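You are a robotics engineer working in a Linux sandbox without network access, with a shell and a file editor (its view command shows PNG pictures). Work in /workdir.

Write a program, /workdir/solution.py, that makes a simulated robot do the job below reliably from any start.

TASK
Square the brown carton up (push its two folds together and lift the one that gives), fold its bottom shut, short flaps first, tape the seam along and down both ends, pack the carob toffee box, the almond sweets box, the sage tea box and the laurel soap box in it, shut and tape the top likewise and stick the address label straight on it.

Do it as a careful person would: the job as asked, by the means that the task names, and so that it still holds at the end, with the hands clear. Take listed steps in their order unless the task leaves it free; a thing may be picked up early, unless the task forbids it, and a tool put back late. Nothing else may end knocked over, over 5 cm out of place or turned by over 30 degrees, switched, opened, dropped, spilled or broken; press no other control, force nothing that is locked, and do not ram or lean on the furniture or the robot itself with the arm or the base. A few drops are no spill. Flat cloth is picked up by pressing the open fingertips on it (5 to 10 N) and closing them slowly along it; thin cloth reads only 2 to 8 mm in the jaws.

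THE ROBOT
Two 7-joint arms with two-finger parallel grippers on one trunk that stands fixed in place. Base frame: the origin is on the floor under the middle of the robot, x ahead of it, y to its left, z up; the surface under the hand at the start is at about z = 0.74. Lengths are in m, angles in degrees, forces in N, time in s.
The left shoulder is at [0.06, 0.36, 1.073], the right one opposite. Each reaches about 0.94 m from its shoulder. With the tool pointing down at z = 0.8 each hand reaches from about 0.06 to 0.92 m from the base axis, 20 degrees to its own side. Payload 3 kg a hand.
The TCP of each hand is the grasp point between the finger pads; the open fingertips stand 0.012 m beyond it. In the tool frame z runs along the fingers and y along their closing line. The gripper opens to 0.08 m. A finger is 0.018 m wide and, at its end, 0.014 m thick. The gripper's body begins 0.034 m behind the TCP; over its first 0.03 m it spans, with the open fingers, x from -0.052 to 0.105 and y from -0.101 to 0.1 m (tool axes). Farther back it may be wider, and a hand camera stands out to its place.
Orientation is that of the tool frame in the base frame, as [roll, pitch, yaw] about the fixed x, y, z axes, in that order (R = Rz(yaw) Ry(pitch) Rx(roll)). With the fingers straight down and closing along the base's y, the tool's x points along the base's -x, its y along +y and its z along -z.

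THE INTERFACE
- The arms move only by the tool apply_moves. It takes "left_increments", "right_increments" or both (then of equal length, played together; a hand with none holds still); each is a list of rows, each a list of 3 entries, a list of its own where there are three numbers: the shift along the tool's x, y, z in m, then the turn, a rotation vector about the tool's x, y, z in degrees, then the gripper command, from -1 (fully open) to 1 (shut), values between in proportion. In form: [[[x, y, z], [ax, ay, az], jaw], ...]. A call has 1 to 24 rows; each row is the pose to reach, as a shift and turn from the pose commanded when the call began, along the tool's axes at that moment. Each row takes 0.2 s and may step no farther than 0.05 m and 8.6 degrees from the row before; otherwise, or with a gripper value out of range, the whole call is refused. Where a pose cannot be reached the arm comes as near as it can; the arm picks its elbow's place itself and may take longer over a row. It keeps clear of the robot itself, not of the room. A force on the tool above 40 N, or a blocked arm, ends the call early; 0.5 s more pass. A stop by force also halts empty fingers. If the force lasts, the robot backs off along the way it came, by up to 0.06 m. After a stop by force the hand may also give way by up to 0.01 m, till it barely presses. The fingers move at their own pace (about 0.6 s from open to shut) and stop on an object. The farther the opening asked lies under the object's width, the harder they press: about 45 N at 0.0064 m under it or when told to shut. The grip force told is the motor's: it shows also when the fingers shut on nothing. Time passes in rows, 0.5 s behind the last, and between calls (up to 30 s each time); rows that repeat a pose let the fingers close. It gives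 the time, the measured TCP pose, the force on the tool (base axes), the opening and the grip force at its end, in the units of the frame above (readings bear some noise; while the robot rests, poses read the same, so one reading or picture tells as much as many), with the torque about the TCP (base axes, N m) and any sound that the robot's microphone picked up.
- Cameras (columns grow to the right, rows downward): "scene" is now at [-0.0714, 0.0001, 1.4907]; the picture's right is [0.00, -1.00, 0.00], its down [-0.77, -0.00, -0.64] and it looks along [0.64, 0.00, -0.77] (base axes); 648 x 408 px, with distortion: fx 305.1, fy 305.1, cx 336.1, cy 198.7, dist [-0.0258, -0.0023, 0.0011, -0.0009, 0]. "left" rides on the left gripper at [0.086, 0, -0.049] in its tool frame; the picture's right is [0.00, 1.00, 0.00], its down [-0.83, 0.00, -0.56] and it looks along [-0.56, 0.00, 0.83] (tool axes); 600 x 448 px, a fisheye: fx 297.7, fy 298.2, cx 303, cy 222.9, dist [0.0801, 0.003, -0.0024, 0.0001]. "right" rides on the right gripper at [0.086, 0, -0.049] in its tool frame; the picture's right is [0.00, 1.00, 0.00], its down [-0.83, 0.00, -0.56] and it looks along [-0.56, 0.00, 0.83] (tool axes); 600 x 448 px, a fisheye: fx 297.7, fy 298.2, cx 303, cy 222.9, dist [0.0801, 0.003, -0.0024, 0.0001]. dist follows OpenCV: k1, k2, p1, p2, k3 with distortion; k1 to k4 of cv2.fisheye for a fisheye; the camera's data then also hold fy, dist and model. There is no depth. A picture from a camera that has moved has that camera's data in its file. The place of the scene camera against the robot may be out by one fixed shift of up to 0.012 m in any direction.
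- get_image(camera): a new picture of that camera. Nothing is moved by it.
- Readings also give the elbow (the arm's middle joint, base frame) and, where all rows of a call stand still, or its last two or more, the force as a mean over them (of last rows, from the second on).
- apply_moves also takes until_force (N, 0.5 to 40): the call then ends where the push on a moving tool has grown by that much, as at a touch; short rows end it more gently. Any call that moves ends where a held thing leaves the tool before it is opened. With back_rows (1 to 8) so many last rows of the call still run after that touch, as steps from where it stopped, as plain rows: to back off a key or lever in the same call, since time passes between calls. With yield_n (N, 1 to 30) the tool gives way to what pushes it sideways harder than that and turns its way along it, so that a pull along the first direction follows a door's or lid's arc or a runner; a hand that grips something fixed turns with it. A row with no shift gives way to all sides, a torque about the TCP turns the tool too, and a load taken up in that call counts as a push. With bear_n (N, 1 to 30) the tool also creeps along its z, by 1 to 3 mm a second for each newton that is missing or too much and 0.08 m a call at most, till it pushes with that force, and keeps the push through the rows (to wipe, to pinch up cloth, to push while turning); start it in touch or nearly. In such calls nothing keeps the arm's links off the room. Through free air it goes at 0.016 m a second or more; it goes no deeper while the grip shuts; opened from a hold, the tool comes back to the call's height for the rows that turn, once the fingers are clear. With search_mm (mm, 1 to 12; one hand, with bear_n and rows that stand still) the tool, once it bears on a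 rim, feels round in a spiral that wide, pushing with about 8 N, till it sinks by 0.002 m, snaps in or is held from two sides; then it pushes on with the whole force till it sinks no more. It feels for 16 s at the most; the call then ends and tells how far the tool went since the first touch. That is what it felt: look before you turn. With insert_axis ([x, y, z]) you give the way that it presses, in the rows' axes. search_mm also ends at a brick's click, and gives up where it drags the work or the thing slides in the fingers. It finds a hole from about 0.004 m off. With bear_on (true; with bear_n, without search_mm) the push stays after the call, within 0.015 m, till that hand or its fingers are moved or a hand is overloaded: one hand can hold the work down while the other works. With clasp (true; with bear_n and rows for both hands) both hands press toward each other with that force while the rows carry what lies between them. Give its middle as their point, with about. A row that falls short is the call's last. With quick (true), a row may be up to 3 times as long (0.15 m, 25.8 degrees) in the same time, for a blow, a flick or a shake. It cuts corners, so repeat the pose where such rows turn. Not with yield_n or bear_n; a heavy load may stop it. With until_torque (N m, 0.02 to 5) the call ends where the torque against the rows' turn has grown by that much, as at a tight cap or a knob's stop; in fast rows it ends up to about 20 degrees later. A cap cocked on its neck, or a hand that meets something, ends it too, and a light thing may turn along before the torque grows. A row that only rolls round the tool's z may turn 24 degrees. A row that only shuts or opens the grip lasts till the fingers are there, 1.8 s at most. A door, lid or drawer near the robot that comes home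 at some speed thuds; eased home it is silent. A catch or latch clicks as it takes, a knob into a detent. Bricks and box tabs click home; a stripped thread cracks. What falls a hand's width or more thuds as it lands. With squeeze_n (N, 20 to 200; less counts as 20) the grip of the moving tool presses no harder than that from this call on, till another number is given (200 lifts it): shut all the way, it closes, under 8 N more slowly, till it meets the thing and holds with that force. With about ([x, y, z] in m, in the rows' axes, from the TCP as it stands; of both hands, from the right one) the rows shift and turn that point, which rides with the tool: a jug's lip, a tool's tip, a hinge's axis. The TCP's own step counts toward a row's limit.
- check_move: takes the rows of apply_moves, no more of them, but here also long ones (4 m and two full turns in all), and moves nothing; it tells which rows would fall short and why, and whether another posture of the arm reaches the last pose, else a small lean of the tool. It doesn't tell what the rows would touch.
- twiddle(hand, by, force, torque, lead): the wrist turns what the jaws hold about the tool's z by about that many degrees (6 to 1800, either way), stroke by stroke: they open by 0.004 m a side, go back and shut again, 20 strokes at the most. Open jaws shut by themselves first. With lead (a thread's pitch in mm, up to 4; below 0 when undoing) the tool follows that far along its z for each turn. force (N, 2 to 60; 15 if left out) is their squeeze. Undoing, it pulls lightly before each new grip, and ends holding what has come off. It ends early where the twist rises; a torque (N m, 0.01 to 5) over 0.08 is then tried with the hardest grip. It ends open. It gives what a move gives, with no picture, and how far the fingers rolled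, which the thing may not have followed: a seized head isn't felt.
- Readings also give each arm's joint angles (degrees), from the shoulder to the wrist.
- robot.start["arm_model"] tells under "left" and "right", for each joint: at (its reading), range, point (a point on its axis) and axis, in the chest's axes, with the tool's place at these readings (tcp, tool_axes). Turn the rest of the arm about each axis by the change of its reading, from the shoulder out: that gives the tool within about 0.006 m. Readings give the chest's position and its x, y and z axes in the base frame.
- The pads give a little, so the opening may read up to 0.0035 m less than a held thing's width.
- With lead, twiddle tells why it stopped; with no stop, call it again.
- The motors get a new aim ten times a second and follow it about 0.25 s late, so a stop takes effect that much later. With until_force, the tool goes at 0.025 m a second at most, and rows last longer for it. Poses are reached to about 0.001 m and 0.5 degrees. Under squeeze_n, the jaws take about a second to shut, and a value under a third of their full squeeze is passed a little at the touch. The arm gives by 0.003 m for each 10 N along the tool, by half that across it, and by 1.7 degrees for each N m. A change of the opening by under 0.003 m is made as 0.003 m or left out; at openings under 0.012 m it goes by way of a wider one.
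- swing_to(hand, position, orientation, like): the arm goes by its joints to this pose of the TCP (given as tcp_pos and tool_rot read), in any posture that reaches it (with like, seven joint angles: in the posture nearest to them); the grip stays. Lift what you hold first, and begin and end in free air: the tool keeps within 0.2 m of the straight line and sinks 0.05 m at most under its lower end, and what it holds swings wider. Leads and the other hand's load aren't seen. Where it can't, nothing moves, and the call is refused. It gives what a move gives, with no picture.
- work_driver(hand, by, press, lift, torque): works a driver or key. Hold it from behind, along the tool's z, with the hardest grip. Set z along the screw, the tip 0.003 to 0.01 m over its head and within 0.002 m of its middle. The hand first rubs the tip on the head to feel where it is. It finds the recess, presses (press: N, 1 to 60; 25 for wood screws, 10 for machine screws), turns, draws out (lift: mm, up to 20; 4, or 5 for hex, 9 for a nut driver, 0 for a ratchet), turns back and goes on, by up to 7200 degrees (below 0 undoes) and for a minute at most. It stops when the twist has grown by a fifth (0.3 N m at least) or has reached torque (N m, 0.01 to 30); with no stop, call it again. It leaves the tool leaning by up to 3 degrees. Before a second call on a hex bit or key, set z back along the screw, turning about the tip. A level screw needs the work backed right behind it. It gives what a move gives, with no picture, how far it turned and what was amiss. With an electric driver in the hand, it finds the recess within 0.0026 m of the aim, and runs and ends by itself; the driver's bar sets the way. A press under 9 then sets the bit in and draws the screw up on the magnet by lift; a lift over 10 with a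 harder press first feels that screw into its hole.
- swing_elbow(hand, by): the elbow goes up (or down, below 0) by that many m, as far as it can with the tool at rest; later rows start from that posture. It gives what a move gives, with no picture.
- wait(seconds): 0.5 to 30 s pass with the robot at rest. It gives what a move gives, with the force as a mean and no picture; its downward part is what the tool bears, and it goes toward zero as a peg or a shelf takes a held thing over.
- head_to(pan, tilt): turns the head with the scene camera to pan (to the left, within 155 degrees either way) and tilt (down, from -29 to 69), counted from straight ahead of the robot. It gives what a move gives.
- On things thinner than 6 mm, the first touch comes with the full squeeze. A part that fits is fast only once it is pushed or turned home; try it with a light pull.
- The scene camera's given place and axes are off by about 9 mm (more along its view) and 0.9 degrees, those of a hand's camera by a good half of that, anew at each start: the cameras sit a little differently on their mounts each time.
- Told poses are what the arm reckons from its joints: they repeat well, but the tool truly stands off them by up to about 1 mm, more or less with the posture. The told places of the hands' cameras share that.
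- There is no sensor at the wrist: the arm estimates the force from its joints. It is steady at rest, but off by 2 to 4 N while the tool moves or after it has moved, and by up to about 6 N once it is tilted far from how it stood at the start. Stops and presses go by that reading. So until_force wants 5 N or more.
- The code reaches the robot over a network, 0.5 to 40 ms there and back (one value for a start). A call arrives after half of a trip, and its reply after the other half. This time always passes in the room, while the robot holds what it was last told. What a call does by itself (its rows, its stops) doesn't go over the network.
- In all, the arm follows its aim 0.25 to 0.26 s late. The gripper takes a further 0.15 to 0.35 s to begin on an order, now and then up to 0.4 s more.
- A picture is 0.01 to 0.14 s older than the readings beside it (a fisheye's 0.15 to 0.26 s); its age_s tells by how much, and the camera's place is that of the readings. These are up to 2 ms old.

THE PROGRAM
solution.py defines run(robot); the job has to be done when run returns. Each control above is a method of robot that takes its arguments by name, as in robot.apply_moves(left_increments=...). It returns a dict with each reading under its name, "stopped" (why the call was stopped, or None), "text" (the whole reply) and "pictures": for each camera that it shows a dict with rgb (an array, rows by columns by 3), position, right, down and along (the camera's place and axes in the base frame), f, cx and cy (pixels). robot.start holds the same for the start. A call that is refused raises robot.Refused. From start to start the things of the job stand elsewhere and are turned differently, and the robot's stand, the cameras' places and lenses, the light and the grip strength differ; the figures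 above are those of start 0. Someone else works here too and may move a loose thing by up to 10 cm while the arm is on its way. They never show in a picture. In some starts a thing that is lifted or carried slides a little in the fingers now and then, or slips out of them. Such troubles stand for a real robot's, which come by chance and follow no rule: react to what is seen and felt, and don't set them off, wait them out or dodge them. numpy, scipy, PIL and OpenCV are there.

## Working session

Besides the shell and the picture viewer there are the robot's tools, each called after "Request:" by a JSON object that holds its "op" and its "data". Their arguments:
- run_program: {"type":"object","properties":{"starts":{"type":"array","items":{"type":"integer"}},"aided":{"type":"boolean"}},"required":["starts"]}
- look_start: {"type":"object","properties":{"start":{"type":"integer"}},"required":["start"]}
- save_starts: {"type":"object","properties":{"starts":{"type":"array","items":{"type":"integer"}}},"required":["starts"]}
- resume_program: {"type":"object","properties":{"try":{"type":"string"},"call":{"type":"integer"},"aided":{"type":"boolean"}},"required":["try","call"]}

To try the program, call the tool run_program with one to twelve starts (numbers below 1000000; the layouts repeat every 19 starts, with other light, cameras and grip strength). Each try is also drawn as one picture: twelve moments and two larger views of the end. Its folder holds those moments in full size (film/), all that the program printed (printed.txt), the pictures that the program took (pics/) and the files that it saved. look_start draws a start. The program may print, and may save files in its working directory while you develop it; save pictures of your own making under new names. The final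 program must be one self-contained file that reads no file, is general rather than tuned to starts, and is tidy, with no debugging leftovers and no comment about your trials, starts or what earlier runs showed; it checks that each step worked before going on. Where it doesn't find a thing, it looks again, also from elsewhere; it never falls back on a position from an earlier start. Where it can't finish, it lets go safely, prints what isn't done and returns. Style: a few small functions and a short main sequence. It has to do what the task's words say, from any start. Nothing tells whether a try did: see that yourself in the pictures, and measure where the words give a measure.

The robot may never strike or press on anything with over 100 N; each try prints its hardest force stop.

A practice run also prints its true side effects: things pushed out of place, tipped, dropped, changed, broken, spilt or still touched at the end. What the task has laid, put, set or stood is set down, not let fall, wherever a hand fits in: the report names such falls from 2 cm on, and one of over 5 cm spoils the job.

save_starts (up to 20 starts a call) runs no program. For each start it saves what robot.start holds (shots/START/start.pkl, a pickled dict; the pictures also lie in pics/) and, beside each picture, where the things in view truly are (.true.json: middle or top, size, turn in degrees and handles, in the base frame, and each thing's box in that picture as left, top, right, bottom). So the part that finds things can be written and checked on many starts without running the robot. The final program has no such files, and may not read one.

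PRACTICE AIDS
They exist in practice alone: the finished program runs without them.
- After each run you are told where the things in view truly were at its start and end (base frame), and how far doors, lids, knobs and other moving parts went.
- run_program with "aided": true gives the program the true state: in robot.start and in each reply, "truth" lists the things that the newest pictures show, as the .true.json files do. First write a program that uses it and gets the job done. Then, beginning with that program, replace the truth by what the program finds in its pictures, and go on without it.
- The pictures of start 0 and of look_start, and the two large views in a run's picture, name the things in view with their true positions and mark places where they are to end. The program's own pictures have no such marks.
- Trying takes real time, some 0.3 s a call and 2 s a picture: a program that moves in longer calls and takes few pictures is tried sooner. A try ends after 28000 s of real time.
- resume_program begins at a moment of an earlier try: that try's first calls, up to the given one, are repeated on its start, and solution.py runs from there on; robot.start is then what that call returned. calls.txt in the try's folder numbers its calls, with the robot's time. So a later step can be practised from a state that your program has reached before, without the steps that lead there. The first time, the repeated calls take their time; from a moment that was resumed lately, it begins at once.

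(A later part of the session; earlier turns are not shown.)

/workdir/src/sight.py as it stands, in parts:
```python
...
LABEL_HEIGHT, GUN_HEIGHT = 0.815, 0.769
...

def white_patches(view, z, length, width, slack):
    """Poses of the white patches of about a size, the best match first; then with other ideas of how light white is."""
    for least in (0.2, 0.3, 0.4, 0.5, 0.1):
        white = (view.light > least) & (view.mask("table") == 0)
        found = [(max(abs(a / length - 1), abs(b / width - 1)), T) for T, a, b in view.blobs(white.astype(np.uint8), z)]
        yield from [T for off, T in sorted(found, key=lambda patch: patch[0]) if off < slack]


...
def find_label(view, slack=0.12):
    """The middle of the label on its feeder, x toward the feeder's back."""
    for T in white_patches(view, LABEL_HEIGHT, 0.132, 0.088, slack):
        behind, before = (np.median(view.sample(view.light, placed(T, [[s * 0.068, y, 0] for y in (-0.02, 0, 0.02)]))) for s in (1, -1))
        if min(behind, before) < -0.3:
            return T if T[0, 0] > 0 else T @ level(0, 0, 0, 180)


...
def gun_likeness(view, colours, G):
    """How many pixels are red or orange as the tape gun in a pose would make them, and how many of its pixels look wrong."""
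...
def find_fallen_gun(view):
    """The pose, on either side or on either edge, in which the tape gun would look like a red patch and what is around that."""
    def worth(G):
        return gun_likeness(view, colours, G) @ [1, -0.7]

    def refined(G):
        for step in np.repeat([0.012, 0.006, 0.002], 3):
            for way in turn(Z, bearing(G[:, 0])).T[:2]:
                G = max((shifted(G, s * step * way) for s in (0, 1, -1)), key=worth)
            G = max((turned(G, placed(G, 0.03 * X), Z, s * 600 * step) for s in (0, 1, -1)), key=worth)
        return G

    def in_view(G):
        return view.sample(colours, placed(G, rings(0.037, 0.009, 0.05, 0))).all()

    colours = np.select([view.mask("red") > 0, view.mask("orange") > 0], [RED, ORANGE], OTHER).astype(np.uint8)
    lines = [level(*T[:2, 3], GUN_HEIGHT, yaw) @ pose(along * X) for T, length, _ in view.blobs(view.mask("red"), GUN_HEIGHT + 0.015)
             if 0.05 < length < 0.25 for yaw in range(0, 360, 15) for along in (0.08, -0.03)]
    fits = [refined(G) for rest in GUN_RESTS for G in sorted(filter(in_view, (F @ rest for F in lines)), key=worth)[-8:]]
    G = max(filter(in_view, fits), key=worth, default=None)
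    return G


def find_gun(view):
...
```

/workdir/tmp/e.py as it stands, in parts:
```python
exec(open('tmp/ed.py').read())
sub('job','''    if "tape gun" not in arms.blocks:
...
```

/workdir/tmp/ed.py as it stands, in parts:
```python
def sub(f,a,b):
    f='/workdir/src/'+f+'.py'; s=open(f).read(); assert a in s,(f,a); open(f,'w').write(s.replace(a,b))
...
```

```bash
cd /workdir; cat src/layout.py; cat tmp/go.py; cat tmp/gfp.py; cat tmp/lab.py; cat tmp/pv.py
```

```text
def blocks_of(name, T):
    """Blocks (pose and half sizes) that wrap a thing."""
    if name in BOXES:
        parts = [([0, 0, -BOXES[name][2] / 2], np.array(BOXES[name]) / 2)]
    elif name == "label":
        parts = [([0.026, 0, -0.0375], [0.06, 0.06, 0.0375]), ([0, 0, 0], [0.057, 0.038, 0.001])]
    elif name == "tape gun":
        parts = [([0.037, 0.009, 0], [0.05, 0.05, 0.029]), ([0.115, -0.035, 0], [0.04, 0.027, 0.029]), ([-0.08, -0.017, 0], [0.06, 0.012, 0.018])]
    else:
        return [(T @ pose([0.068, 0, 0.133], turn(Y, 27)), np.array([0.003, 0.21, 0.15]))]
    return [(T @ pose(middle), np.array(half)) for middle, half in parts]


def block_around(F, solids):
    corners = placed(np.linalg.inv(F), solids.reshape(-1, 3))
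    return F @ pose((corners.max(0) + corners.min(0)) / 2), np.ptp(corners, axis=0) / 2


def thinned(balls):
    return balls[np.unique(np.round(balls / 0.015), axis=0, return_index=True)[1]]


def swept(steps, load=HAND_BALLS):
    """Balls that wrap the hands and wrists all along a course; the load is the right hand's."""
    balls = []
    for hand in HANDS:
        path = [step[hand] for step in steps if hand in step]
        poses = np.array([T for A, B in zip(path[:1] + path, path) for T in leg(A, B, 1 + int(gap(A, B)[0] / 0.02))]).reshape(-1, 4, 4)
        balls.append(carried(np.vstack([WRIST_BALLS, load if hand == "right" else HAND_BALLS]), poses[:, :3, 3], poses[:, :3, :3]).reshape(-1, 4))
    return thinned(np.vstack(balls))


def crust(shapes):
    """Small balls all over the panels of some shapes of the carton."""
    solids = np.concatenate(shapes)
    shares = np.stack(np.meshgrid(np.linspace(0, 1, 9), [0.5], np.linspace(0, 1, 4)), -1).reshape(-1, 3)
    points = (solids[:, :1] + shares @ (solids[:, [4, 2, 1]] - solids[:, :1])).reshape(-1, 3)
    return thinned(np.column_stack([points, np.full(len(points), 0.004)]))


def standing_up(F, square=80):
    middle = F @ pose(0.075 * np.cos(np.radians(square)) * X)
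    return [both(rolling_over, at_level(middle, 0.81), at_level(F, ON_FLAPS + 0.002), 0.104, lean) for lean in (20, 10, 35)]


def turning_over(C, W, quarter):
    """Courses for the first or second quarter of turning the carton over, which take it from one frame to another."""
    hold, lever, edge = [([0.05, 0, ON_FLAPS - 0.005], [0.152, 0, 0.117], 0.087), ([0.032, 0, ON_END + 0.04], [0.081, 0, 0.144], 0.104)][quarter]
    return [both(tipping, at_level(C, 0) @ pose(hold), W @ pose(edge * X), lever, lean) for lean in (45, 35, 55)]


def opening_courses(F, W):
    return [opening(F), overbending(F, 24), standing_up(F)[0], both(carrying, at_level(F, BOTTOM_RIM), at_level(W, BOTTOM_RIM))]


def closing_courses(W):
    rims = [at_level(W, z) for z in (BOTTOM_RIM, TOP_RIM)]
    return [turning_over(W, W, 0)[0], turning_over(W @ pose(-0.035 * X), W, 1)[0]] + [steps for C in rims for steps in (both(splaying, C), both(short_folding, C, 0.014), long_folding(C))] + [both(creasing, rims[0])]


def taping_courses(W, lean):
    return [sum(taping(at_level(W, z), lean).values(), []) for z in (BOTTOM_RIM, TOP_RIM)]


def opening_zone():
    """The room that hands and carton take up while it is squared up and stood on end, about its lowest wall."""
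    F = level(0, 0, TABLE, 0)
    shapes = [lying(0, 0, 0, a) for a in range(2, 135, 12)] + [panels(pose(0.88 * Z, turn(X, a)), 90) for a in range(0, 91, 15)]
    return np.vstack([crust(shapes + [panels(pose(ON_FLAPS * Z), 90)]), swept(sum(opening_courses(F, F)[:3], []))])


def closing_zone():
    """The room that hands and carton take up while it is shut, turned over and packed, about its middle."""
    W = level(0, 0, TABLE, 0)
    shapes = [panels(pose(z * Z), 90, (a, 0, a, 0), lower) for z, lower in ((ON_FLAPS, 0), (ON_BOTTOM, 90)) for a in (-100, -50)]
    shapes += [panels(pose([s, 0, z], turn(Y, a)), 90, (90,) * 4) for s, z, a in ((0.02, 0.9, -45), (-0.035, ON_END, -90), (-0.02, 0.87, -135))]
    return np.vstack([crust(shapes), *map(swept, closing_courses(W))])


def taping_zone(lean):
    return np.vstack([swept(steps, ARMED_BALLS) for steps in taping_courses(level(0, 0, TABLE, 0), lean)])


def flat_zone(route):
    """The room that the flat carton takes up along a route."""
    poses = route[:1] + [F for A, B in zip(route, route[1:]) for F in leg(A, B, 6)]
    rim = np.array([[x, y, 0.008, 0.004] for x in np.linspace(-0.1, 0.25, 15) for y in np.linspace(-0.12, 0.12, 11) if abs(y) > 0.11 or abs(x - 0.075) > 0.17])
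    return np.array([moved(rim, F) for F in poses])


def room_for(zone, F, blocks):
    """The least distance between some blocks and a zone that is given about a frame on the table."""
    back = np.linalg.inv(at_level(F, 0))
    return float(clearance(zone, [(back @ place, half) for place, half in blocks]))


def footing(table, F, length, width):
    """How far the corners of a rectangle about a frame are inside the table's edge."""
    return min(inside(table, p) for p in placed(F, (CORNERS[::2] - 0.5) * [length, width, 0]))


def first_workable(options, worth, works, what=None):
    """The best of some options that passes a costly test; there has to be one if its purpose is named."""
    ranked = sorted(((worth(option), k) for k, option in enumerate(options)), reverse=True)
    for value, k in ranked[:40]:
        if works(options[k]):
            return options[k]
    check(not what, f"there is no room to {what}")


def reachable(arms, courses, load=HAND_BALLS):
    """Whether the arms could follow all of some courses once the boxes are out of the way."""
    before, arms.links["right"].load = arms.links["right"].load, load
    able = all(arms.plan(steps, ("carton", *BOXES), 0.1)[0] > 0 for steps in courses)
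    arms.links["right"].load = before
    return able


def label_grips(arms, C, spare):
    """The grips with which the left hand can bring the label to the carton and still have some reach to spare."""
    farther = spare * unit((C[:3, 3] - arms.links["left"].points[1]) * (X + Y))
    return [grip for grip in LABEL_GRIPS if any(reachable(arms, [sticking(shifted(F, farther), grip), sticking(F, grip)]) for F in label_spots(C))]


def fixtures(arms):
    return blocks_without(arms, "carton", *BOXES)


def blocks_without(arms, *names):
    return [block for name, blocks in arms.blocks.items() if name not in names for block in blocks]


def choose_bench(arms, table, places, wanted):
    """Where on the table the carton is shut, packed and labelled, and how much of the wanted lean the tape gun can have there."""
    zone, fixed = closing_zone(), fixtures(arms)
    zones = {lean: taping_zone(lean) for lean in np.linspace(wanted, 56, 1 + int(np.ceil((wanted - 56) / 8)))}
    visits = [swept(peeling(places["label"], LABEL_GRIPS[0])), swept(taking_gun(places["tape gun"]))]

    def worth(option):
        W, lean, room = option
        x, y = W[:2, 3]
        awkward = 0.1 * abs(x - 0.46) + 0.3 * max(0, 0.4 - x) + 0.03 * abs(y + 0.17) + 0.3 * max(0, abs(y + 0.17) - 0.08)
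        return min(room, room_for(zones[lean], W, fixed + [arms.links["right"].column])) - awkward - 4e-4 * abs(bearing(W[:, 0]) + 145 + 280 * (x - 0.46)) + 0.002 * lean

    def room_at(W):
        carton = [(hovering(W, 0.06), np.array([LONG, WIDE, 0.06]))]
        return min(0.03, room_for(zone, W, fixed), footing(table, W, 0.2, 0.15) + 0.01, *(clearance(balls, carton) for balls in visits))

    def works(option):
        W, lean, _ = option
        return reachable(arms, closing_courses(W)) and reachable(arms, taping_courses(W, lean), ARMED_BALLS) and label_grips(arms, W, 0.02)

    def works_well(option):
        W, lean, _ = option
        return reachable(arms, taping_courses(shifted(W, -0.01 * X) @ level(0, 0, 0, 3), lean), ARMED_BALLS) and works(option)

    benches = [level(x, y, TABLE, 211 - 280 * (x - 0.46) + askew) for x in np.arange(0.32, 0.53, 0.02) for y in np.arange(-0.3, 0, 0.02) for askew in (-6, 0, 6, 12)]
    options = [(W, lean, room) for W, room in zip(benches, map(room_at, benches)) for lean in zones]
    return (first_workable(options, worth, works_well) or first_workable(options, worth, works, "shut the carton"))[:2]


def choose_opening(arms, table, flat, bench):
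    """Where the carton is squared up: where it lies, if that will do."""
    zone, fixed = opening_zone(), fixtures(arms)

    def worth(F):
        x, y = F[:2, 3]
        cramped = 0.1 * max(0, 0.46 - x) + 0.3 * max(0, 0.41 - x) + 0.2 * max(0, y + 0.1) + 3e-4 * abs(bearing(F[:, 0]) + 85)
        room = min(0.018, room_for(zone, F, fixed), footing(table, F, 0.2, 0.15) + 0.01)
        return room - cramped - 0.02 * gap(F, bench)[0] - 0.02 * gap(F, flat)[0] + 0.004 * (F is flat)

    options = [flat] + [level(x, y, TABLE, yaw) for x in np.arange(0.32, 0.57, 0.02) for y in np.arange(-0.34, 0, 0.015) for yaw in (-78, -85, -92)]
    return first_workable(options, worth, lambda F: reachable(arms, opening_courses(F, bench)), "square the carton up")


def drags(F, G):
    return [both(dragging, F, G, askew) for askew in (0, 25, -25)]


def choose_route(arms, table, flat, goal):
    """The poses through which the flat carton is dragged to a goal."""
    fixed = fixtures(arms)

    def through(*stops):
        return [flat] + [F for A, B in zip(stops, stops[1:]) for F in leg(A, B, 1 + int(gap(A, B)[1] / 65))]

    def worth(route):
        room = np.minimum(clearance(flat_zone(route), fixed), 0.02)
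        borne = min(0.1, *(inside(table, placed(F, 0.075 * X)) for F in route[1:]))
        return room[2:].min() + room.mean() + borne - sum(0.004 + 0.03 * gap(A, B)[0] for A, B in zip(route, route[1:]))

    def works(route):
        return all(any(reachable(arms, [steps]) for steps in drags(F, G)) for F, G in zip(route, route[1:]))

    aside = [(x, y, 0) for x in np.arange(-0.12, 0.13, 0.03) for y in np.arange(-0.12, 0.13, 0.03)]
    vias = [shifted(blend(flat, goal, share), shift) for share in (0, 0.33, 0.67, 1) for shift in aside]
    return first_workable([through(flat, goal)] + [through(flat, via, goal) for via in vias], worth, works, "drag the carton")


def low_down(balls):
    return balls[balls[:, 2] - balls[:, 3] < TABLE + 0.06]


def needed_room(route, bench):
    """Balls over the part of the table that has to be free of boxes."""
    slide = [panels(at_level(F, ON_FLAPS), 90) for F in leg(route[-1], bench, 5)]
    strokes = [swept(steps) for F, G in zip(route, route[1:]) for steps in drags(F, G)]
    return low_down(np.vstack([moved(opening_zone(), at_level(route[-1], 0)), moved(closing_zone(), at_level(bench, 0)), crust(slide), *strokes, *flat_zone(route)[1:]]))


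def ease(arms, hand, B):
    """By how much a place is neither too near a hand's shoulder nor too far from it."""
    return 0.205 - abs(np.hypot(*(B[:2, 3] - arms.links[hand].points[1, :2])) - 0.575)


def handy(arms, B):
    return [hand for hand in HANDS if ease(arms, hand, B) > 0]


def leeway(name, B, needed, bench):
    """How far a box stands from the room that is needed, and a hand that takes it from the open carton."""
    carton = block_around(bench, panels(at_level(bench, ON_BOTTOM), 90, (-50, 0, -50, 0), 90))
    return min(clearance(needed, blocks_of(name, B)), grip_room([carton], B))


def choose_parking(arms, table, name, hands, needed, bench):
    """A free place out of the way to which one of some hands can take a box; if there is none, one that both hands reach."""
    others, fingers = blocks_without(arms, name), np.array([[0, 0, 0, 0.08], [0, 0.08, 0.07, 0.05], [0, -0.08, 0.07, 0.05]])
    spots = [level(x, y, TABLE + BOXES[name][2], 0) for x in np.arange(0.2, 0.8, 0.02) for y in np.arange(-0.1, 0.6, 0.02)]
    spots = [B for B in spots if inside(table, B[:2, 3]) > 0.06 and clearance(moved(fingers, B), others) > 0.01]
    spots.sort(key=lambda B: gap(B, shifted(bench, 0.4 * Y))[0] - min(0.11, inside(table, B[:2, 3])))
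    aside, shared = [B for B in spots if leeway(name, B, needed, bench) > 0.03], [B for B in spots if len(handy(arms, B)) > 1]
    for some, hand in product((aside, shared), hands):
        for B in [B for B in some if ease(arms, hand, B) > 0.01][:20]:
            if arms.plan(lowering(hand, box_grips(B)[1], CARRY), [name])[0] > 0:
                return B
    raise Failed(f"there is no room for the {name}")


def grip_room(others, B):
    """How much room the hand has to take a box from above."""
    return max(float(clearance(swept(grasping("left", G, 0.078)), others)) for G in box_grips(B))


def freedom(arms, name, B):
    """Above 0 if a box at a place could be taken."""
    return min(grip_room(blocks_without(arms, name), B) - 0.008, 0.3 * max(ease(arms, hand, B) for hand in HANDS))


def nudges(arms, name, B, push):
    """The courses of a push, for the hands whose wrists it suits."""
    courses = {hand: nudging(hand, B, BOXES[name], *push) for hand in HANDS}
    return [steps for hand, steps in courses.items() if ease(arms, hand, steps[0][hand] @ pose(-0.1 * Z)) > 0]


def choose_nudge(arms, table, name, B):
    """The push, if there is one, that frees a box that stands too near something or out of easy reach."""
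    others = blocks_without(arms, name)
    body = crust([[(CORNERS[:, [0, 2, 1]] - [0.5, 0.5, 1]) * BOXES[name]]]) * [1, 1, 1, 0]

    @cache
    def gain(side, distance):
        end = B @ pose(distance * turn(Z, 90 * side)[:, 0])
        passing = min(clearance(moved(body, F), others) for F in leg(B, end, 4))
        return min(0.012, freedom(arms, name, end)) + 2 * min(0.004, passing) + min(0.07, inside(table, end[:2, 3])) - 0.05 * distance

    def worth(push):
        room = clearance(swept(nudging("right", B, BOXES[name], *push), SHUT_BALLS), others)
        return gain(*push[:2]) + 3 * min(0.008, room) + 0.1 * min(0.03, room) - 1e-4 * abs(push[3]) - 1e-3 * (push[2] % 180 > 0)

    pushes = product(range(4), (0.03, 0.055, 0.08, 0.11), range(0, 360, 30), (0, 30, -20))
    pushes = [push for push in pushes if gain(*push[:2]) > gain(0, 0) and nudges(arms, name, B, push)]
    return first_workable(pushes, worth, lambda push: any(arms.plan(steps, ("carton", *BOXES))[0] > 0 for steps in nudges(arms, name, B, push)))


def choose_aside(arms, table, C, B, wanted):
    """Where the open carton leaves the hand room to take a box that has fallen next to it."""
    (place, half), others = arms.blocks["carton"][0], blocks_without(arms, "carton")
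    body = crust([panels(pose(ON_BOTTOM * Z), 90, lower=90)])

    def worth(W):
        passing = min(room_for(body, F, others) for F in leg(C, W, 3))
        room = grip_room([(W @ np.linalg.inv(C) @ place, half)], B)
        return min(wanted, room) + 2 * min(0.005, passing) + min(0, footing(table, W, 0.2, 0.15)) - 0.05 * gap(C, W)[0]

    options = [shifted(C, r * turn(Z, a)[:, 0]) for r in (0.04, 0.07, 0.1, 0.13) for a in range(0, 360, 20)]
    return first_workable(options, worth, lambda W: reachable(arms, [both(carrying, at_level(C, TOP_RIM), at_level(W, TOP_RIM))]), "move the carton aside")


def choose_bed(arms, table, G):
    """The way, if there is one, to lay the upturned tape gun the right way up where it can be taken again."""
    others = blocks_without(arms, "tape gun")
    body = np.vstack([moved(GUN_BALLS, on_nose(np.eye(4), rise)) for rise in range(0, 121, 20)])

    def worth(goal):
        hanging = np.array([[*T[:2, 3], 0.85, 0.05] for T in leg(G @ pose(-0.12 * X), goal @ pose(0.1 * X), 6)])
        room = min(0.08, clearance(moved(body, goal), others)) + min(0.08, clearance(hanging, others))
        borne = min(0.1, *(inside(table, point) for point in placed(goal, GUN_BALLS[:, :3])))
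        return room + borne + 0.05 * ease(arms, "right", goal) - 0.02 * gap(goal, G)[0] - 2e-4 * abs(bearing(goal[:, 0]) - 65)

    goals = [level(x, y, GUN_HEIGHT, yaw) for x in np.arange(0.35, 0.76, 0.05) for y in np.arange(-0.8, -0.34, 0.05) for yaw in (-150, -120, 40, 65, 90, 120, 180)]
    goal = first_workable(goals, worth, lambda goal: all(arms.plan(steps, ["tape gun"], 0.2)[0] > 0 for steps in (righting(G, goal), taking_gun(goal))))
    return None if goal is None else partial(righting, goal=goal)


def choose_slide(arms, table, G):
    """The way, if there is one, to slide the fallen tape gun to where there is more room."""
    others = blocks_without(arms, "tape gun")

    def worth(option):
        goal = option[0]
        passing = min(clearance(moved(GUN_BALLS, F), others) for F in leg(G, goal, 6))
        borne = min(0.1, *(inside(table, point) for point in placed(goal, GUN_BALLS[:, :3])))
        room = min(0.12, clearance(moved(GUN_BALLS, goal), others))
        return 3 * min(0.01, passing) + room + borne + 0.1 * ease(arms, "right", goal @ pose(-0.1 * X)) - 3e-4 * abs(bearing(goal[:, 0]) - 60)

    def works(option):
        return arms.plan(sliding(G, *option), ["tape gun"])[0] > 0

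    upside = pose([0, 0, 0], turn(X, 180 * (G[2, 2] < 0)))
    goals = [level(x, y, GUN_HEIGHT, yaw) @ upside for x in (0.45, 0.55, 0.65) for y in (-0.75, -0.65, -0.55) for yaw in range(0, 211, 35)]
    grips = [grip for grip in SLIDING_GRIPS if works((G, grip))]
    option = first_workable(list(product(goals, grips[:2])), worth, works)
    return option and partial(sliding, goal=option[0], grip=option[1])


def choose_remedy(arms, table, G):
    """The next stroke, as a function of its pose, that helps toward taking a fallen tape gun, if there is one."""
    def able(steps, margin=0):
        return arms.plan(steps, ["tape gun"], margin)[0] > 0

    if G[2, 2] > 0.5:
        return None if able(taking_gun(G), -0.15) else choose_slide(arms, table, G)
    if G[2, 2] < -0.5:
        return choose_bed(arms, table, G) or choose_slide(arms, table, G)
    return next((partial(toppling, side=side) for side in (1, -1) if able(toppling(G, side))), None)
exec(open('/workdir/tmp/lab.py').read().split("if __name__")[0])
def overlay(f,v,G,txt=''):
    i=cv2.imread(f); k=3; c=v.pixels(G[:3,3]); r=int(v.lens[0,0]*.19/np.linalg.norm(v.pose[:3,3]-G[:3,3]))
    i=cv2.getRectSubPix(i,(2*r,2*r),tuple(map(float,c))); k=150/r; i=cv2.resize(i,(300,300),interpolation=cv2.INTER_CUBIC)
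    for h,p in GUN_BODY+GUN_BACK+GUN_FACE: cv2.polylines(i,[cv2.convexHull(((v.pixels(placed(G,p))-c+r)*k).astype(np.int32))],True,[0,(255,0,0),(255,255,0),(0,255,0)][h],1)
    cv2.putText(i,f.split('/')[1][:3]+' '+f.split('/')[-1][:5]+' '+txt,(2,12),0,.42,(0,0,255),1); return i
def sheet(ims,cols=6):
    while len(ims)%cols: ims.append(ims[0]*0)
    cv2.imwrite('/workdir/tmp/a.jpg',np.vstack([np.hstack(ims[k:k+cols]) for k in range(0,len(ims),cols)]))
if __name__=='__main__':
    import pickle,time
    old=dict(pickle.load(open('tmp/fallen0.pkl','rb'))+pickle.load(open('tmp/fallen1.pkl','rb')))
    fs=[f'runs/119_start121/pics/{n}.png' for n in '584_right 666_scene 672_right 677_right 690_scene 694_scene 700_scene 703_scene 778_right 781_scene 733_right 797_right'.split()]
    fs+=[f for f in old if '121' not in f and 'start90' not in f][:8]+[f for f in old if 'start90' in f][:4]
    ims=[]
    for f in fs:
        v=V(f); t=time.time(); G=find_fallen_gun(v); t=time.time()-t
        if G is None: print(f,None); continue
        a,b=gun_likeness(v,np.select([v.mask("red") > 0, v.mask("orange") > 0], [RED, ORANGE], OTHER),G)
        print(f[5:].replace('pics/',''),fp(old.get(f)),fp(G),'%.2f %.1fs'%(a/(a+b),t)); ims.append(overlay(f,v,G,'%.2f'%(a/(a+b))))
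    sheet(ims)
exec(open('/workdir/tmp/go.py').read().split("if __name__=='__main__':\n    import")[0])
import random,time,pickle
fs=[f for f in sorted(glob.glob('runs/11[489]_start*/pics/*.png')) if 'start121' not in f and num(f)>0]; random.seed(1); random.shuffle(fs)
t0=time.time(); out=[]; n=0; mx=0
for f in fs[int(sys.argv[1])::2]:
    if time.time()-t0>100: break
    v=VB(f); n+=1; t=time.time(); keep=find_fallen_gun; find_fallen_gun=lambda v:None; U=find_gun(v); find_fallen_gun=keep
    if U is not None: continue
    G=find_fallen_gun(v); mx=max(mx,time.time()-t)
    if G is None: continue
    a,b=gun_likeness(v,np.select([v.mask("red") > 0, v.mask("orange") > 0], [RED, ORANGE], OTHER),G)
    if a/(a+b)>.42: out.append((a/(a+b),overlay(f,v,G,'%.2f up%.0f'%(a/(a+b),G[2,2]))))
print(n,len(out),mx); pickle.dump(out,open(f'tmp/gfp{sys.argv[1]}.pkl','wb'))
exec(open('/workdir/tmp/pv.py').read())
def num(f): return int(f.split('/')[-1].split('_')[0])
def VB(f):
    c=f.split('_')[-1][:-4]; s=json.load(open(f[:-4]+'.json')); s['rgb']=cv2.imread(f)[...,::-1].copy()
    return View(s,c,gains=white_balance(V(os.path.dirname(f)+f'/000_{c}.png')))
if __name__=='__main__':
  for d in sorted(glob.glob('runs/*_start*')):
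    if d[5:8] not in ('094','097','103','114','118','119'): continue
    for f in sorted(glob.glob(d+'/pics/*left.png'),key=num)[-3:-2]:
        v=VB(f); o=[]
        for least in (.1,.2,.3,.4,.5):
            w=((v.light>least)&(v.mask('table')==0)).astype(np.uint8)
            b=sorted(v.blobs(w,LABEL_HEIGHT),key=lambda t:max(abs(t[1]/.132-1),abs(t[2]/.088-1)))[:1]
            o+=['%.0f,%.0f,%.0f %.0fx%.0f'%(*1000*T[:2,3],bearing(T[:,0])%180,1000*a,1000*b) for T,a,b in b]
        print(d[5:].replace('start',''),find_label(v) is not None,' | '.join(o))
import sys,json,glob,os
SRC=os.environ.get('SRC','/workdir/src')
for _p in 'motion reach arms strokes camera sight layout scene job'.split(): exec(compile(open(f'{SRC}/{_p}.py').read(),_p+'.py','exec'))
np.set_printoptions(precision=4,suppress=True,linewidth=180)
def V(f):
    s=json.load(open(f[:-4]+'.json')); s['rgb']=cv2.imread(f)[...,::-1].copy(); return View(s,f.split('_')[-1][:-4])
def fp(T): return None if T is None else '(%.3f,%.3f,%.3f,%.0f,up%.1f)'%(*T[:3,3],bearing(T[:,0]),T[2,2])
```

```bash
cd /workdir; export OMP_NUM_THREADS=1; cat > tmp/e1.py <<'EOF'
exec(open('tmp/ed.py').read())
sub('sight','''def white_patches(view, z, length, width, slack):
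    """Poses of the white patches of about a size, the best match first; then with other ideas of how light white is."""
    for least in (0.2, 0.3, 0.4, 0.5, 0.1):
''','''def white_patches(view, z, length, width, slack, lightnesses=(0.2,)):
    """Poses of the white patches of about a size, the best match first, for each idea of how light white is."""
    for least in lightnesses:
''')
sub('sight','white_patches(view, LABEL_HEIGHT, 0.132, 0.088, slack):','white_patches(view, LABEL_HEIGHT, 0.132, 0.088, slack, (0.2, 0.3, 0.4, 0.5, 0.1)):')
sub('sight','''    G = max(filter(in_view, fits), key=worth, default=None)
    return G
''','''    G = max(filter(in_view, fits), key=worth, default=None)
    if G is not None and gun_likeness(view, colours, G) @ [1, -1.5] > 0:
        return G
''')
EOF
python3 tmp/e1.py; grep -n "def toppling" -A16 src/strokes.py; grep -n "def overlooking" -A8 src/strokes.py; grep -n "def righting" -A16 src/strokes.py; grep -n "def sliding" -B3 -A10 src/strokes.py; cat tmp/sim.py | head -80
python3 - <<'EOF'
import pickle,cv2,numpy as np
o=sorted(pickle.load(open('tmp/gfp0.pkl','rb'))+pickle.load(open('tmp/gfp1.pkl','rb')),key=lambda t:-t[0])[:24]
ims=[i for _,i in o]
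cv2.imwrite('tmp/a.jpg',np.vstack([np.hstack(ims[k:k+6]) for k in range(0,24,6)]))
EOF
```

```text
220:def toppling(G, side):
221-    """The right fingers push over the tape gun that stands on its edge."""
222-    def tips(out, height):
223-        return at_level(pose(placed(G, [0.037, 0, side * out]), aim(-Z, -G[:3, 0])), TABLE + TIP + height)
224-
225-    return (way("right", FAST, tips(0, 0.27), jaw=0.022) + way("right", EASY, tips(0.075, 0.14))
226-            + way("right", 0.005, tips(0.075, 0.084), tips(0.045, 0.084), tips(0, 0.105), tips(-0.035, 0.11), until=TOUCH)
227-            + way("right", EASY, tips(-0.035, 0.25)))
228-
229-
230-SLIDING_GRIPS = [pose([along, 0, 0.005], turn(Y, -tilt) @ aim(-Z, side * X))
231-                 for along, tilt, side in ((-0.05, 0, 1), (-0.05, 0, -1), (-0.12, 0, 1), (-0.12, 0, -1), (-0.12, 30, 1), (-0.08, -22, -1))]
232-
233-
234-def sliding(G, goal, grip):
235-    """The right hand takes the tape gun by its handle, whichever side is up, and slides it over the table."""
236-    track = [level(*placed(F, -0.017 * Y), bearing(F[:, 0])) @ grip for F in [G, *leg(G, goal, 4)]]
215:def overlooking(G):
216-    """Courses that each end with the right hand's camera over the tape gun."""
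217-    return [way("right", FAST, pose([*G[:2, 3], 1.06] + 0.08 * side, aim(-Z, side))) for side in (-X, Y, X, -Y)]
218-
219-
220-def toppling(G, side):
221-    """The right fingers push over the tape gun that stands on its edge."""
222-    def tips(out, height):
223-        return at_level(pose(placed(G, [0.037, 0, side * out]), aim(-Z, -G[:3, 0])), TABLE + TIP + height)
246:def righting(G, goal):
247-    """The right hand lifts the upturned tape gun by the end of its handle, which swivels between the fingers,
248-    turns it round, stands it on its nose and lays it down the right way up."""
249-    def grip(swivel, along=-0.13):
250-        return pose([along, -0.017, 0], turn(Y, -swivel) @ aim(-Z, X))
251-
252-    taken, leaned = hovering(G @ grip(180, -0.121), -0.006), on_nose(goal, 65) @ grip(120)
253-    up, hanging = at_level(taken, 1.07), at_level(shifted(leaned, 0.06 * goal[:3, 0]), 1.07)
254-    yaw = (bearing(goal[:, 0]) - bearing(G[:, 0]) + 90) % 360 - 270
255-    across = [pose(blend(up, hanging, share)[:3, 3], turn(Z, share * yaw) @ up[:3, :3]) for share in (0.33, 0.67, 1)]
256-    down = [on_nose(goal, rise) @ grip(swivel) for rise, swivel in ((57, 108), (45, 90), (30, 70), (15, 50), (1, 30))]
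257-    return (way("right", FAST, shifted(taken, 0.04 * G[:3, 0] + 0.22 * Z), jaw=0.06) + grasping("right", taken, 0.06) + way("right", SLOW, up)
258-            + way("right", EASY, *across, hanging, hovering(hanging, -0.03)) + way("right", 0.006, leaned, *down) + releasing("right", down[-1], 0.06, 0.95))
259-
260-
261-def gunning(C, grip, pace, *places):
262-    """Steps with the gun's roller at places (along the seam, above it, forward lean of the handle)."""
231-                 for along, tilt, side in ((-0.05, 0, 1), (-0.05, 0, -1), (-0.12, 0, 1), (-0.12, 0, -1), (-0.12, 30, 1), (-0.08, -22, -1))]
232-
233-
234:def sliding(G, goal, grip):
235-    """The right hand takes the tape gun by its handle, whichever side is up, and slides it over the table."""
236-    track = [level(*placed(F, -0.017 * Y), bearing(F[:, 0])) @ grip for F in [G, *leg(G, goal, 4)]]
237-    return (way("right", FAST, hovering(track[0], 0.22), jaw=0.06) + grasping("right", track[0], 0.06)
238-            + way("right", SLOW, *(hovering(T, 0.002) for T in track)) + releasing("right", track[-1], 0.06, 1.0))
239-
240-
241-def on_nose(G, rise):
242-    """The tape gun with its handle raised from where it lies."""
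243-    return G @ turned(np.eye(4), [0.15, 0, -0.029], Y, rise)
244-
# kinematic test bench: python3 tmp/sim.py mode first last [verbose]   mode: b = boxes only, f = full job; seeds <19 are the real layouts
import sys,pickle,builtins,traceback,os
SRC=os.environ.get('SRC','/workdir/src')
for _p in 'motion reach arms strokes camera sight layout scene job'.split(): exec(compile(open(f'{SRC}/{_p}.py').read(),_p+'.py','exec'))
np.set_printoptions(precision=3,suppress=True,linewidth=180)
LAY=pickle.load(open('/workdir/tmp/lay19.pkl','rb')); VERB=len(sys.argv)>4
NOISE=float(os.environ.get('NOISE',0))
def fp(T): return '(%.3f,%.3f,%.0f)'%(*T[:2,3],bearing(T[:,0]))
def say(*a):
    if VERB: builtins.print(*a,flush=True)
def rect_gap(A,B):
    """gap between the lowest blocks of two things"""
    pts=np.array([[x,y,0,0] for x in np.linspace(-1,1,7) for y in np.linspace(-1,1,7)])
    def one(a,b): return min(float(clearance(np.column_stack([placed(at_level(p,0),pts[:,:3]*h),pts[:,3]]),[(at_level(q,0),g) for q,g in b])) for p,h in a)
    return min(one(A,B),one(B,A))
def corner(table):
    t=table[:,0]; return np.array([t[:,0].max()-.76,t[:,1].max(),0])
def flat_block(F): return [block_around(F,lying(*F[:2,3],bearing(F[:,0]),2))]
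def make(seed):
    rng=np.random.default_rng(seed); s=LAY[seed%19]; W=dict(places={k:v.copy() for k,v in s['places'].items()},table=s['table'].copy(),carton=s['carton'].copy(),first=s['first'])
    if seed<38: return W,rng
    sh=np.array([rng.uniform(.2,.35),rng.uniform(.35,.55),0])-corner(s['table']); sh=np.clip(sh,-.05,.05)
    W['table']=(W['table']+sh[:2]).astype(np.float32)
    while True:
        j=lambda T,d,a: shifted(T,sh+np.r_[rng.uniform(-d,d,2),0])@level(0,0,0,rng.uniform(-a,a))
        P={k:j(v,.025,10) for k,v in s['places'].items() if k not in BOXES}
        mid=s['carton']@pose(.075*X); C=j(mid,.03,25 if rng.random()<.7 else 180)@pose(-.075*X)
        bl={k:blocks_of(k,v) for k,v in P.items()}; bl['carton']=flat_block(C); ks=list(bl)
        if all(rect_gap(bl[a],bl[b])>.012 for i,a in enumerate(ks) for b in ks[:i]) and inside(W['table'],placed(C,.075*X))>.13: break
    c=corner(W['table'])
    for name in BOXES:
        for _ in range(2000):
            B=level(c[0]+rng.uniform(.08,.36),c[1]-rng.uniform(.17,.48),TABLE+BOXES[name][2],rng.uniform(-180,180)); b=blocks_of(name,B)
            if all(rect_gap(b,o)>(.025 if k in BOXES else .015) for k,o in bl.items()) and all(gap(B,P[k])[0]>.095 for k in BOXES if k in P): break
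        P[name]=B; bl[name]=b
    W['places']=P; W['carton']=C
    return W,rng
class Fake:
    class Refused(Exception): pass
    def __init__(s,W,rng,slip,moves):
        s.W,s.rng,s.start=W,rng,W['first']; s.L={h:Linkage(s.start,h) for h in HANDS}; s.q={h:s.L[h].zero.copy() for h in HANDS}
        s.cmd={h:s.tcp(h) for h in HANDS}; s.w={h:.08 for h in HANDS}; s.held={}; s.t=0; s.n=0; s.notes=[]; s.slip=slip; s.moves=moves; s.packed=set(); s.scene=None; s.doom=None; s.grip=rng.uniform(15,30)
    def note(s,x):
        say('   !',x)
        if x not in s.notes: s.notes.append(x)
    def tcp(s,h): p,R=s.L[h].forward(s.q[h][None])[:2]; return pose(p[0],R[0])
    def reading(s,stopped=None):
        s.n+=1; o=dict(stopped=stopped,t=s.t,heard='rip')
        for h in HANDS:
            T=s.tcp(h); o.update({h+'_tcp_pos':T[:3,3].tolist(),h+'_tool_rot':Rotation.from_matrix(T[:3,:3]).as_euler('xyz',degrees=True).tolist(),h+'_force':[0,0,0],h+'_torque':[0,0,0],h+'_gripper_width':s.w[h],h+'_gripper_force':s.grip,h+'_joint angles':s.q[h].tolist()})
        return o
    def wait(s,seconds): s.t+=seconds+.5; return s.reading()
    def obstacles(s,name): 
        bl=[b for k,v in s.W['places'].items() if k!=name and k not in s.packed and k not in [x[0] for x in s.held.values()] for b in blocks_of(k,v)[:(1 if k=='label' else 9)]]
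        C=s.W['carton']; return bl+([] if s.scene.shape is lying and False else [(hovering(C,.04),np.array([LONG,WIDE,.04]))] if s.scene.shape is not lying else flat_block(C))
    def land(s,name,B,fall):
        P=s.W['places']; C=s.W['carton']
        if name=='tape gun': P[name]=at_level(level(*B[:3,3],bearing(B[:,0])),GUN_HEIGHT); return
        if s.scene.shape is TOP_UP and (np.abs(placed(np.linalg.inv(C),B[:3,3])[:2])<[LONG,WIDE]).all(): s.packed.add(name); P[name]=level(*B[:3,3],bearing(B[:,0])); return
        if inside(s.W['table'],B[:3,3])<.005: s.note('FLOOR'); raise SystemError('floor')
        B=level(*B[:2,3],TABLE+BOXES[name][2],bearing(B[:,0]))
        if fall:
            for k in range(400):
                N=shifted(B,np.r_[s.rng.normal(0,.003+.0004*k,2),0])@level(0,0,0,s.rng.normal(0,5+k/4))
                if rect_gap(blocks_of(name,N),s.obstacles(name))>.001 and inside(s.W['table'],N[:3,3])>.03: B=N; break
        P[name]=B
    def meddle(s,name):
        P=s.W['places']
        for k in range(200):
            a=s.rng.uniform(0,360); N=shifted(P[name],s.rng.uniform(.04,.1)*turn(Z,a)[:,0])@level(0,0,0,s.rng.uniform(-20,20))
            if rect_gap(blocks_of(name,N),s.obstacles(name))>.008 and inside(s.W['table'],N[:3,3])>.05: say('   someone moves',name,fp(P[name]),fp(N)); P[name]=N; return
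    def sense(s,h):
        L=s.L[h]; b=L.balls(s.q[h]); P=s.W['places']
        for k in ('label','leaflet','tape gun'):
            if k in P and not (k=='tape gun' and s.scene.step in ('tape','return_gun','stow_gun') and h=='right') and not (k=='label' and s.scene.step=='stick_label'):
                c=float(clearance(b,blocks_of(k,P[k])))
                if c<-.004: s.note('HIT %s %s in %s'%(h,k,s.scene.step))
        for k in BOXES:
            if k not in s.packed and k not in [x[0] for x in s.held.values()] and clearance(b[:-2],blocks_of(k,P[k]))<-.004: s.note('HIT %s %s in %s'%(h,k[:5],s.scene.step))
        if apart(b,s.L[other_hand(h)].balls(s.q[other_hand(h)]))<-.025: s.note('HIT arms in '+s.scene.step)
```

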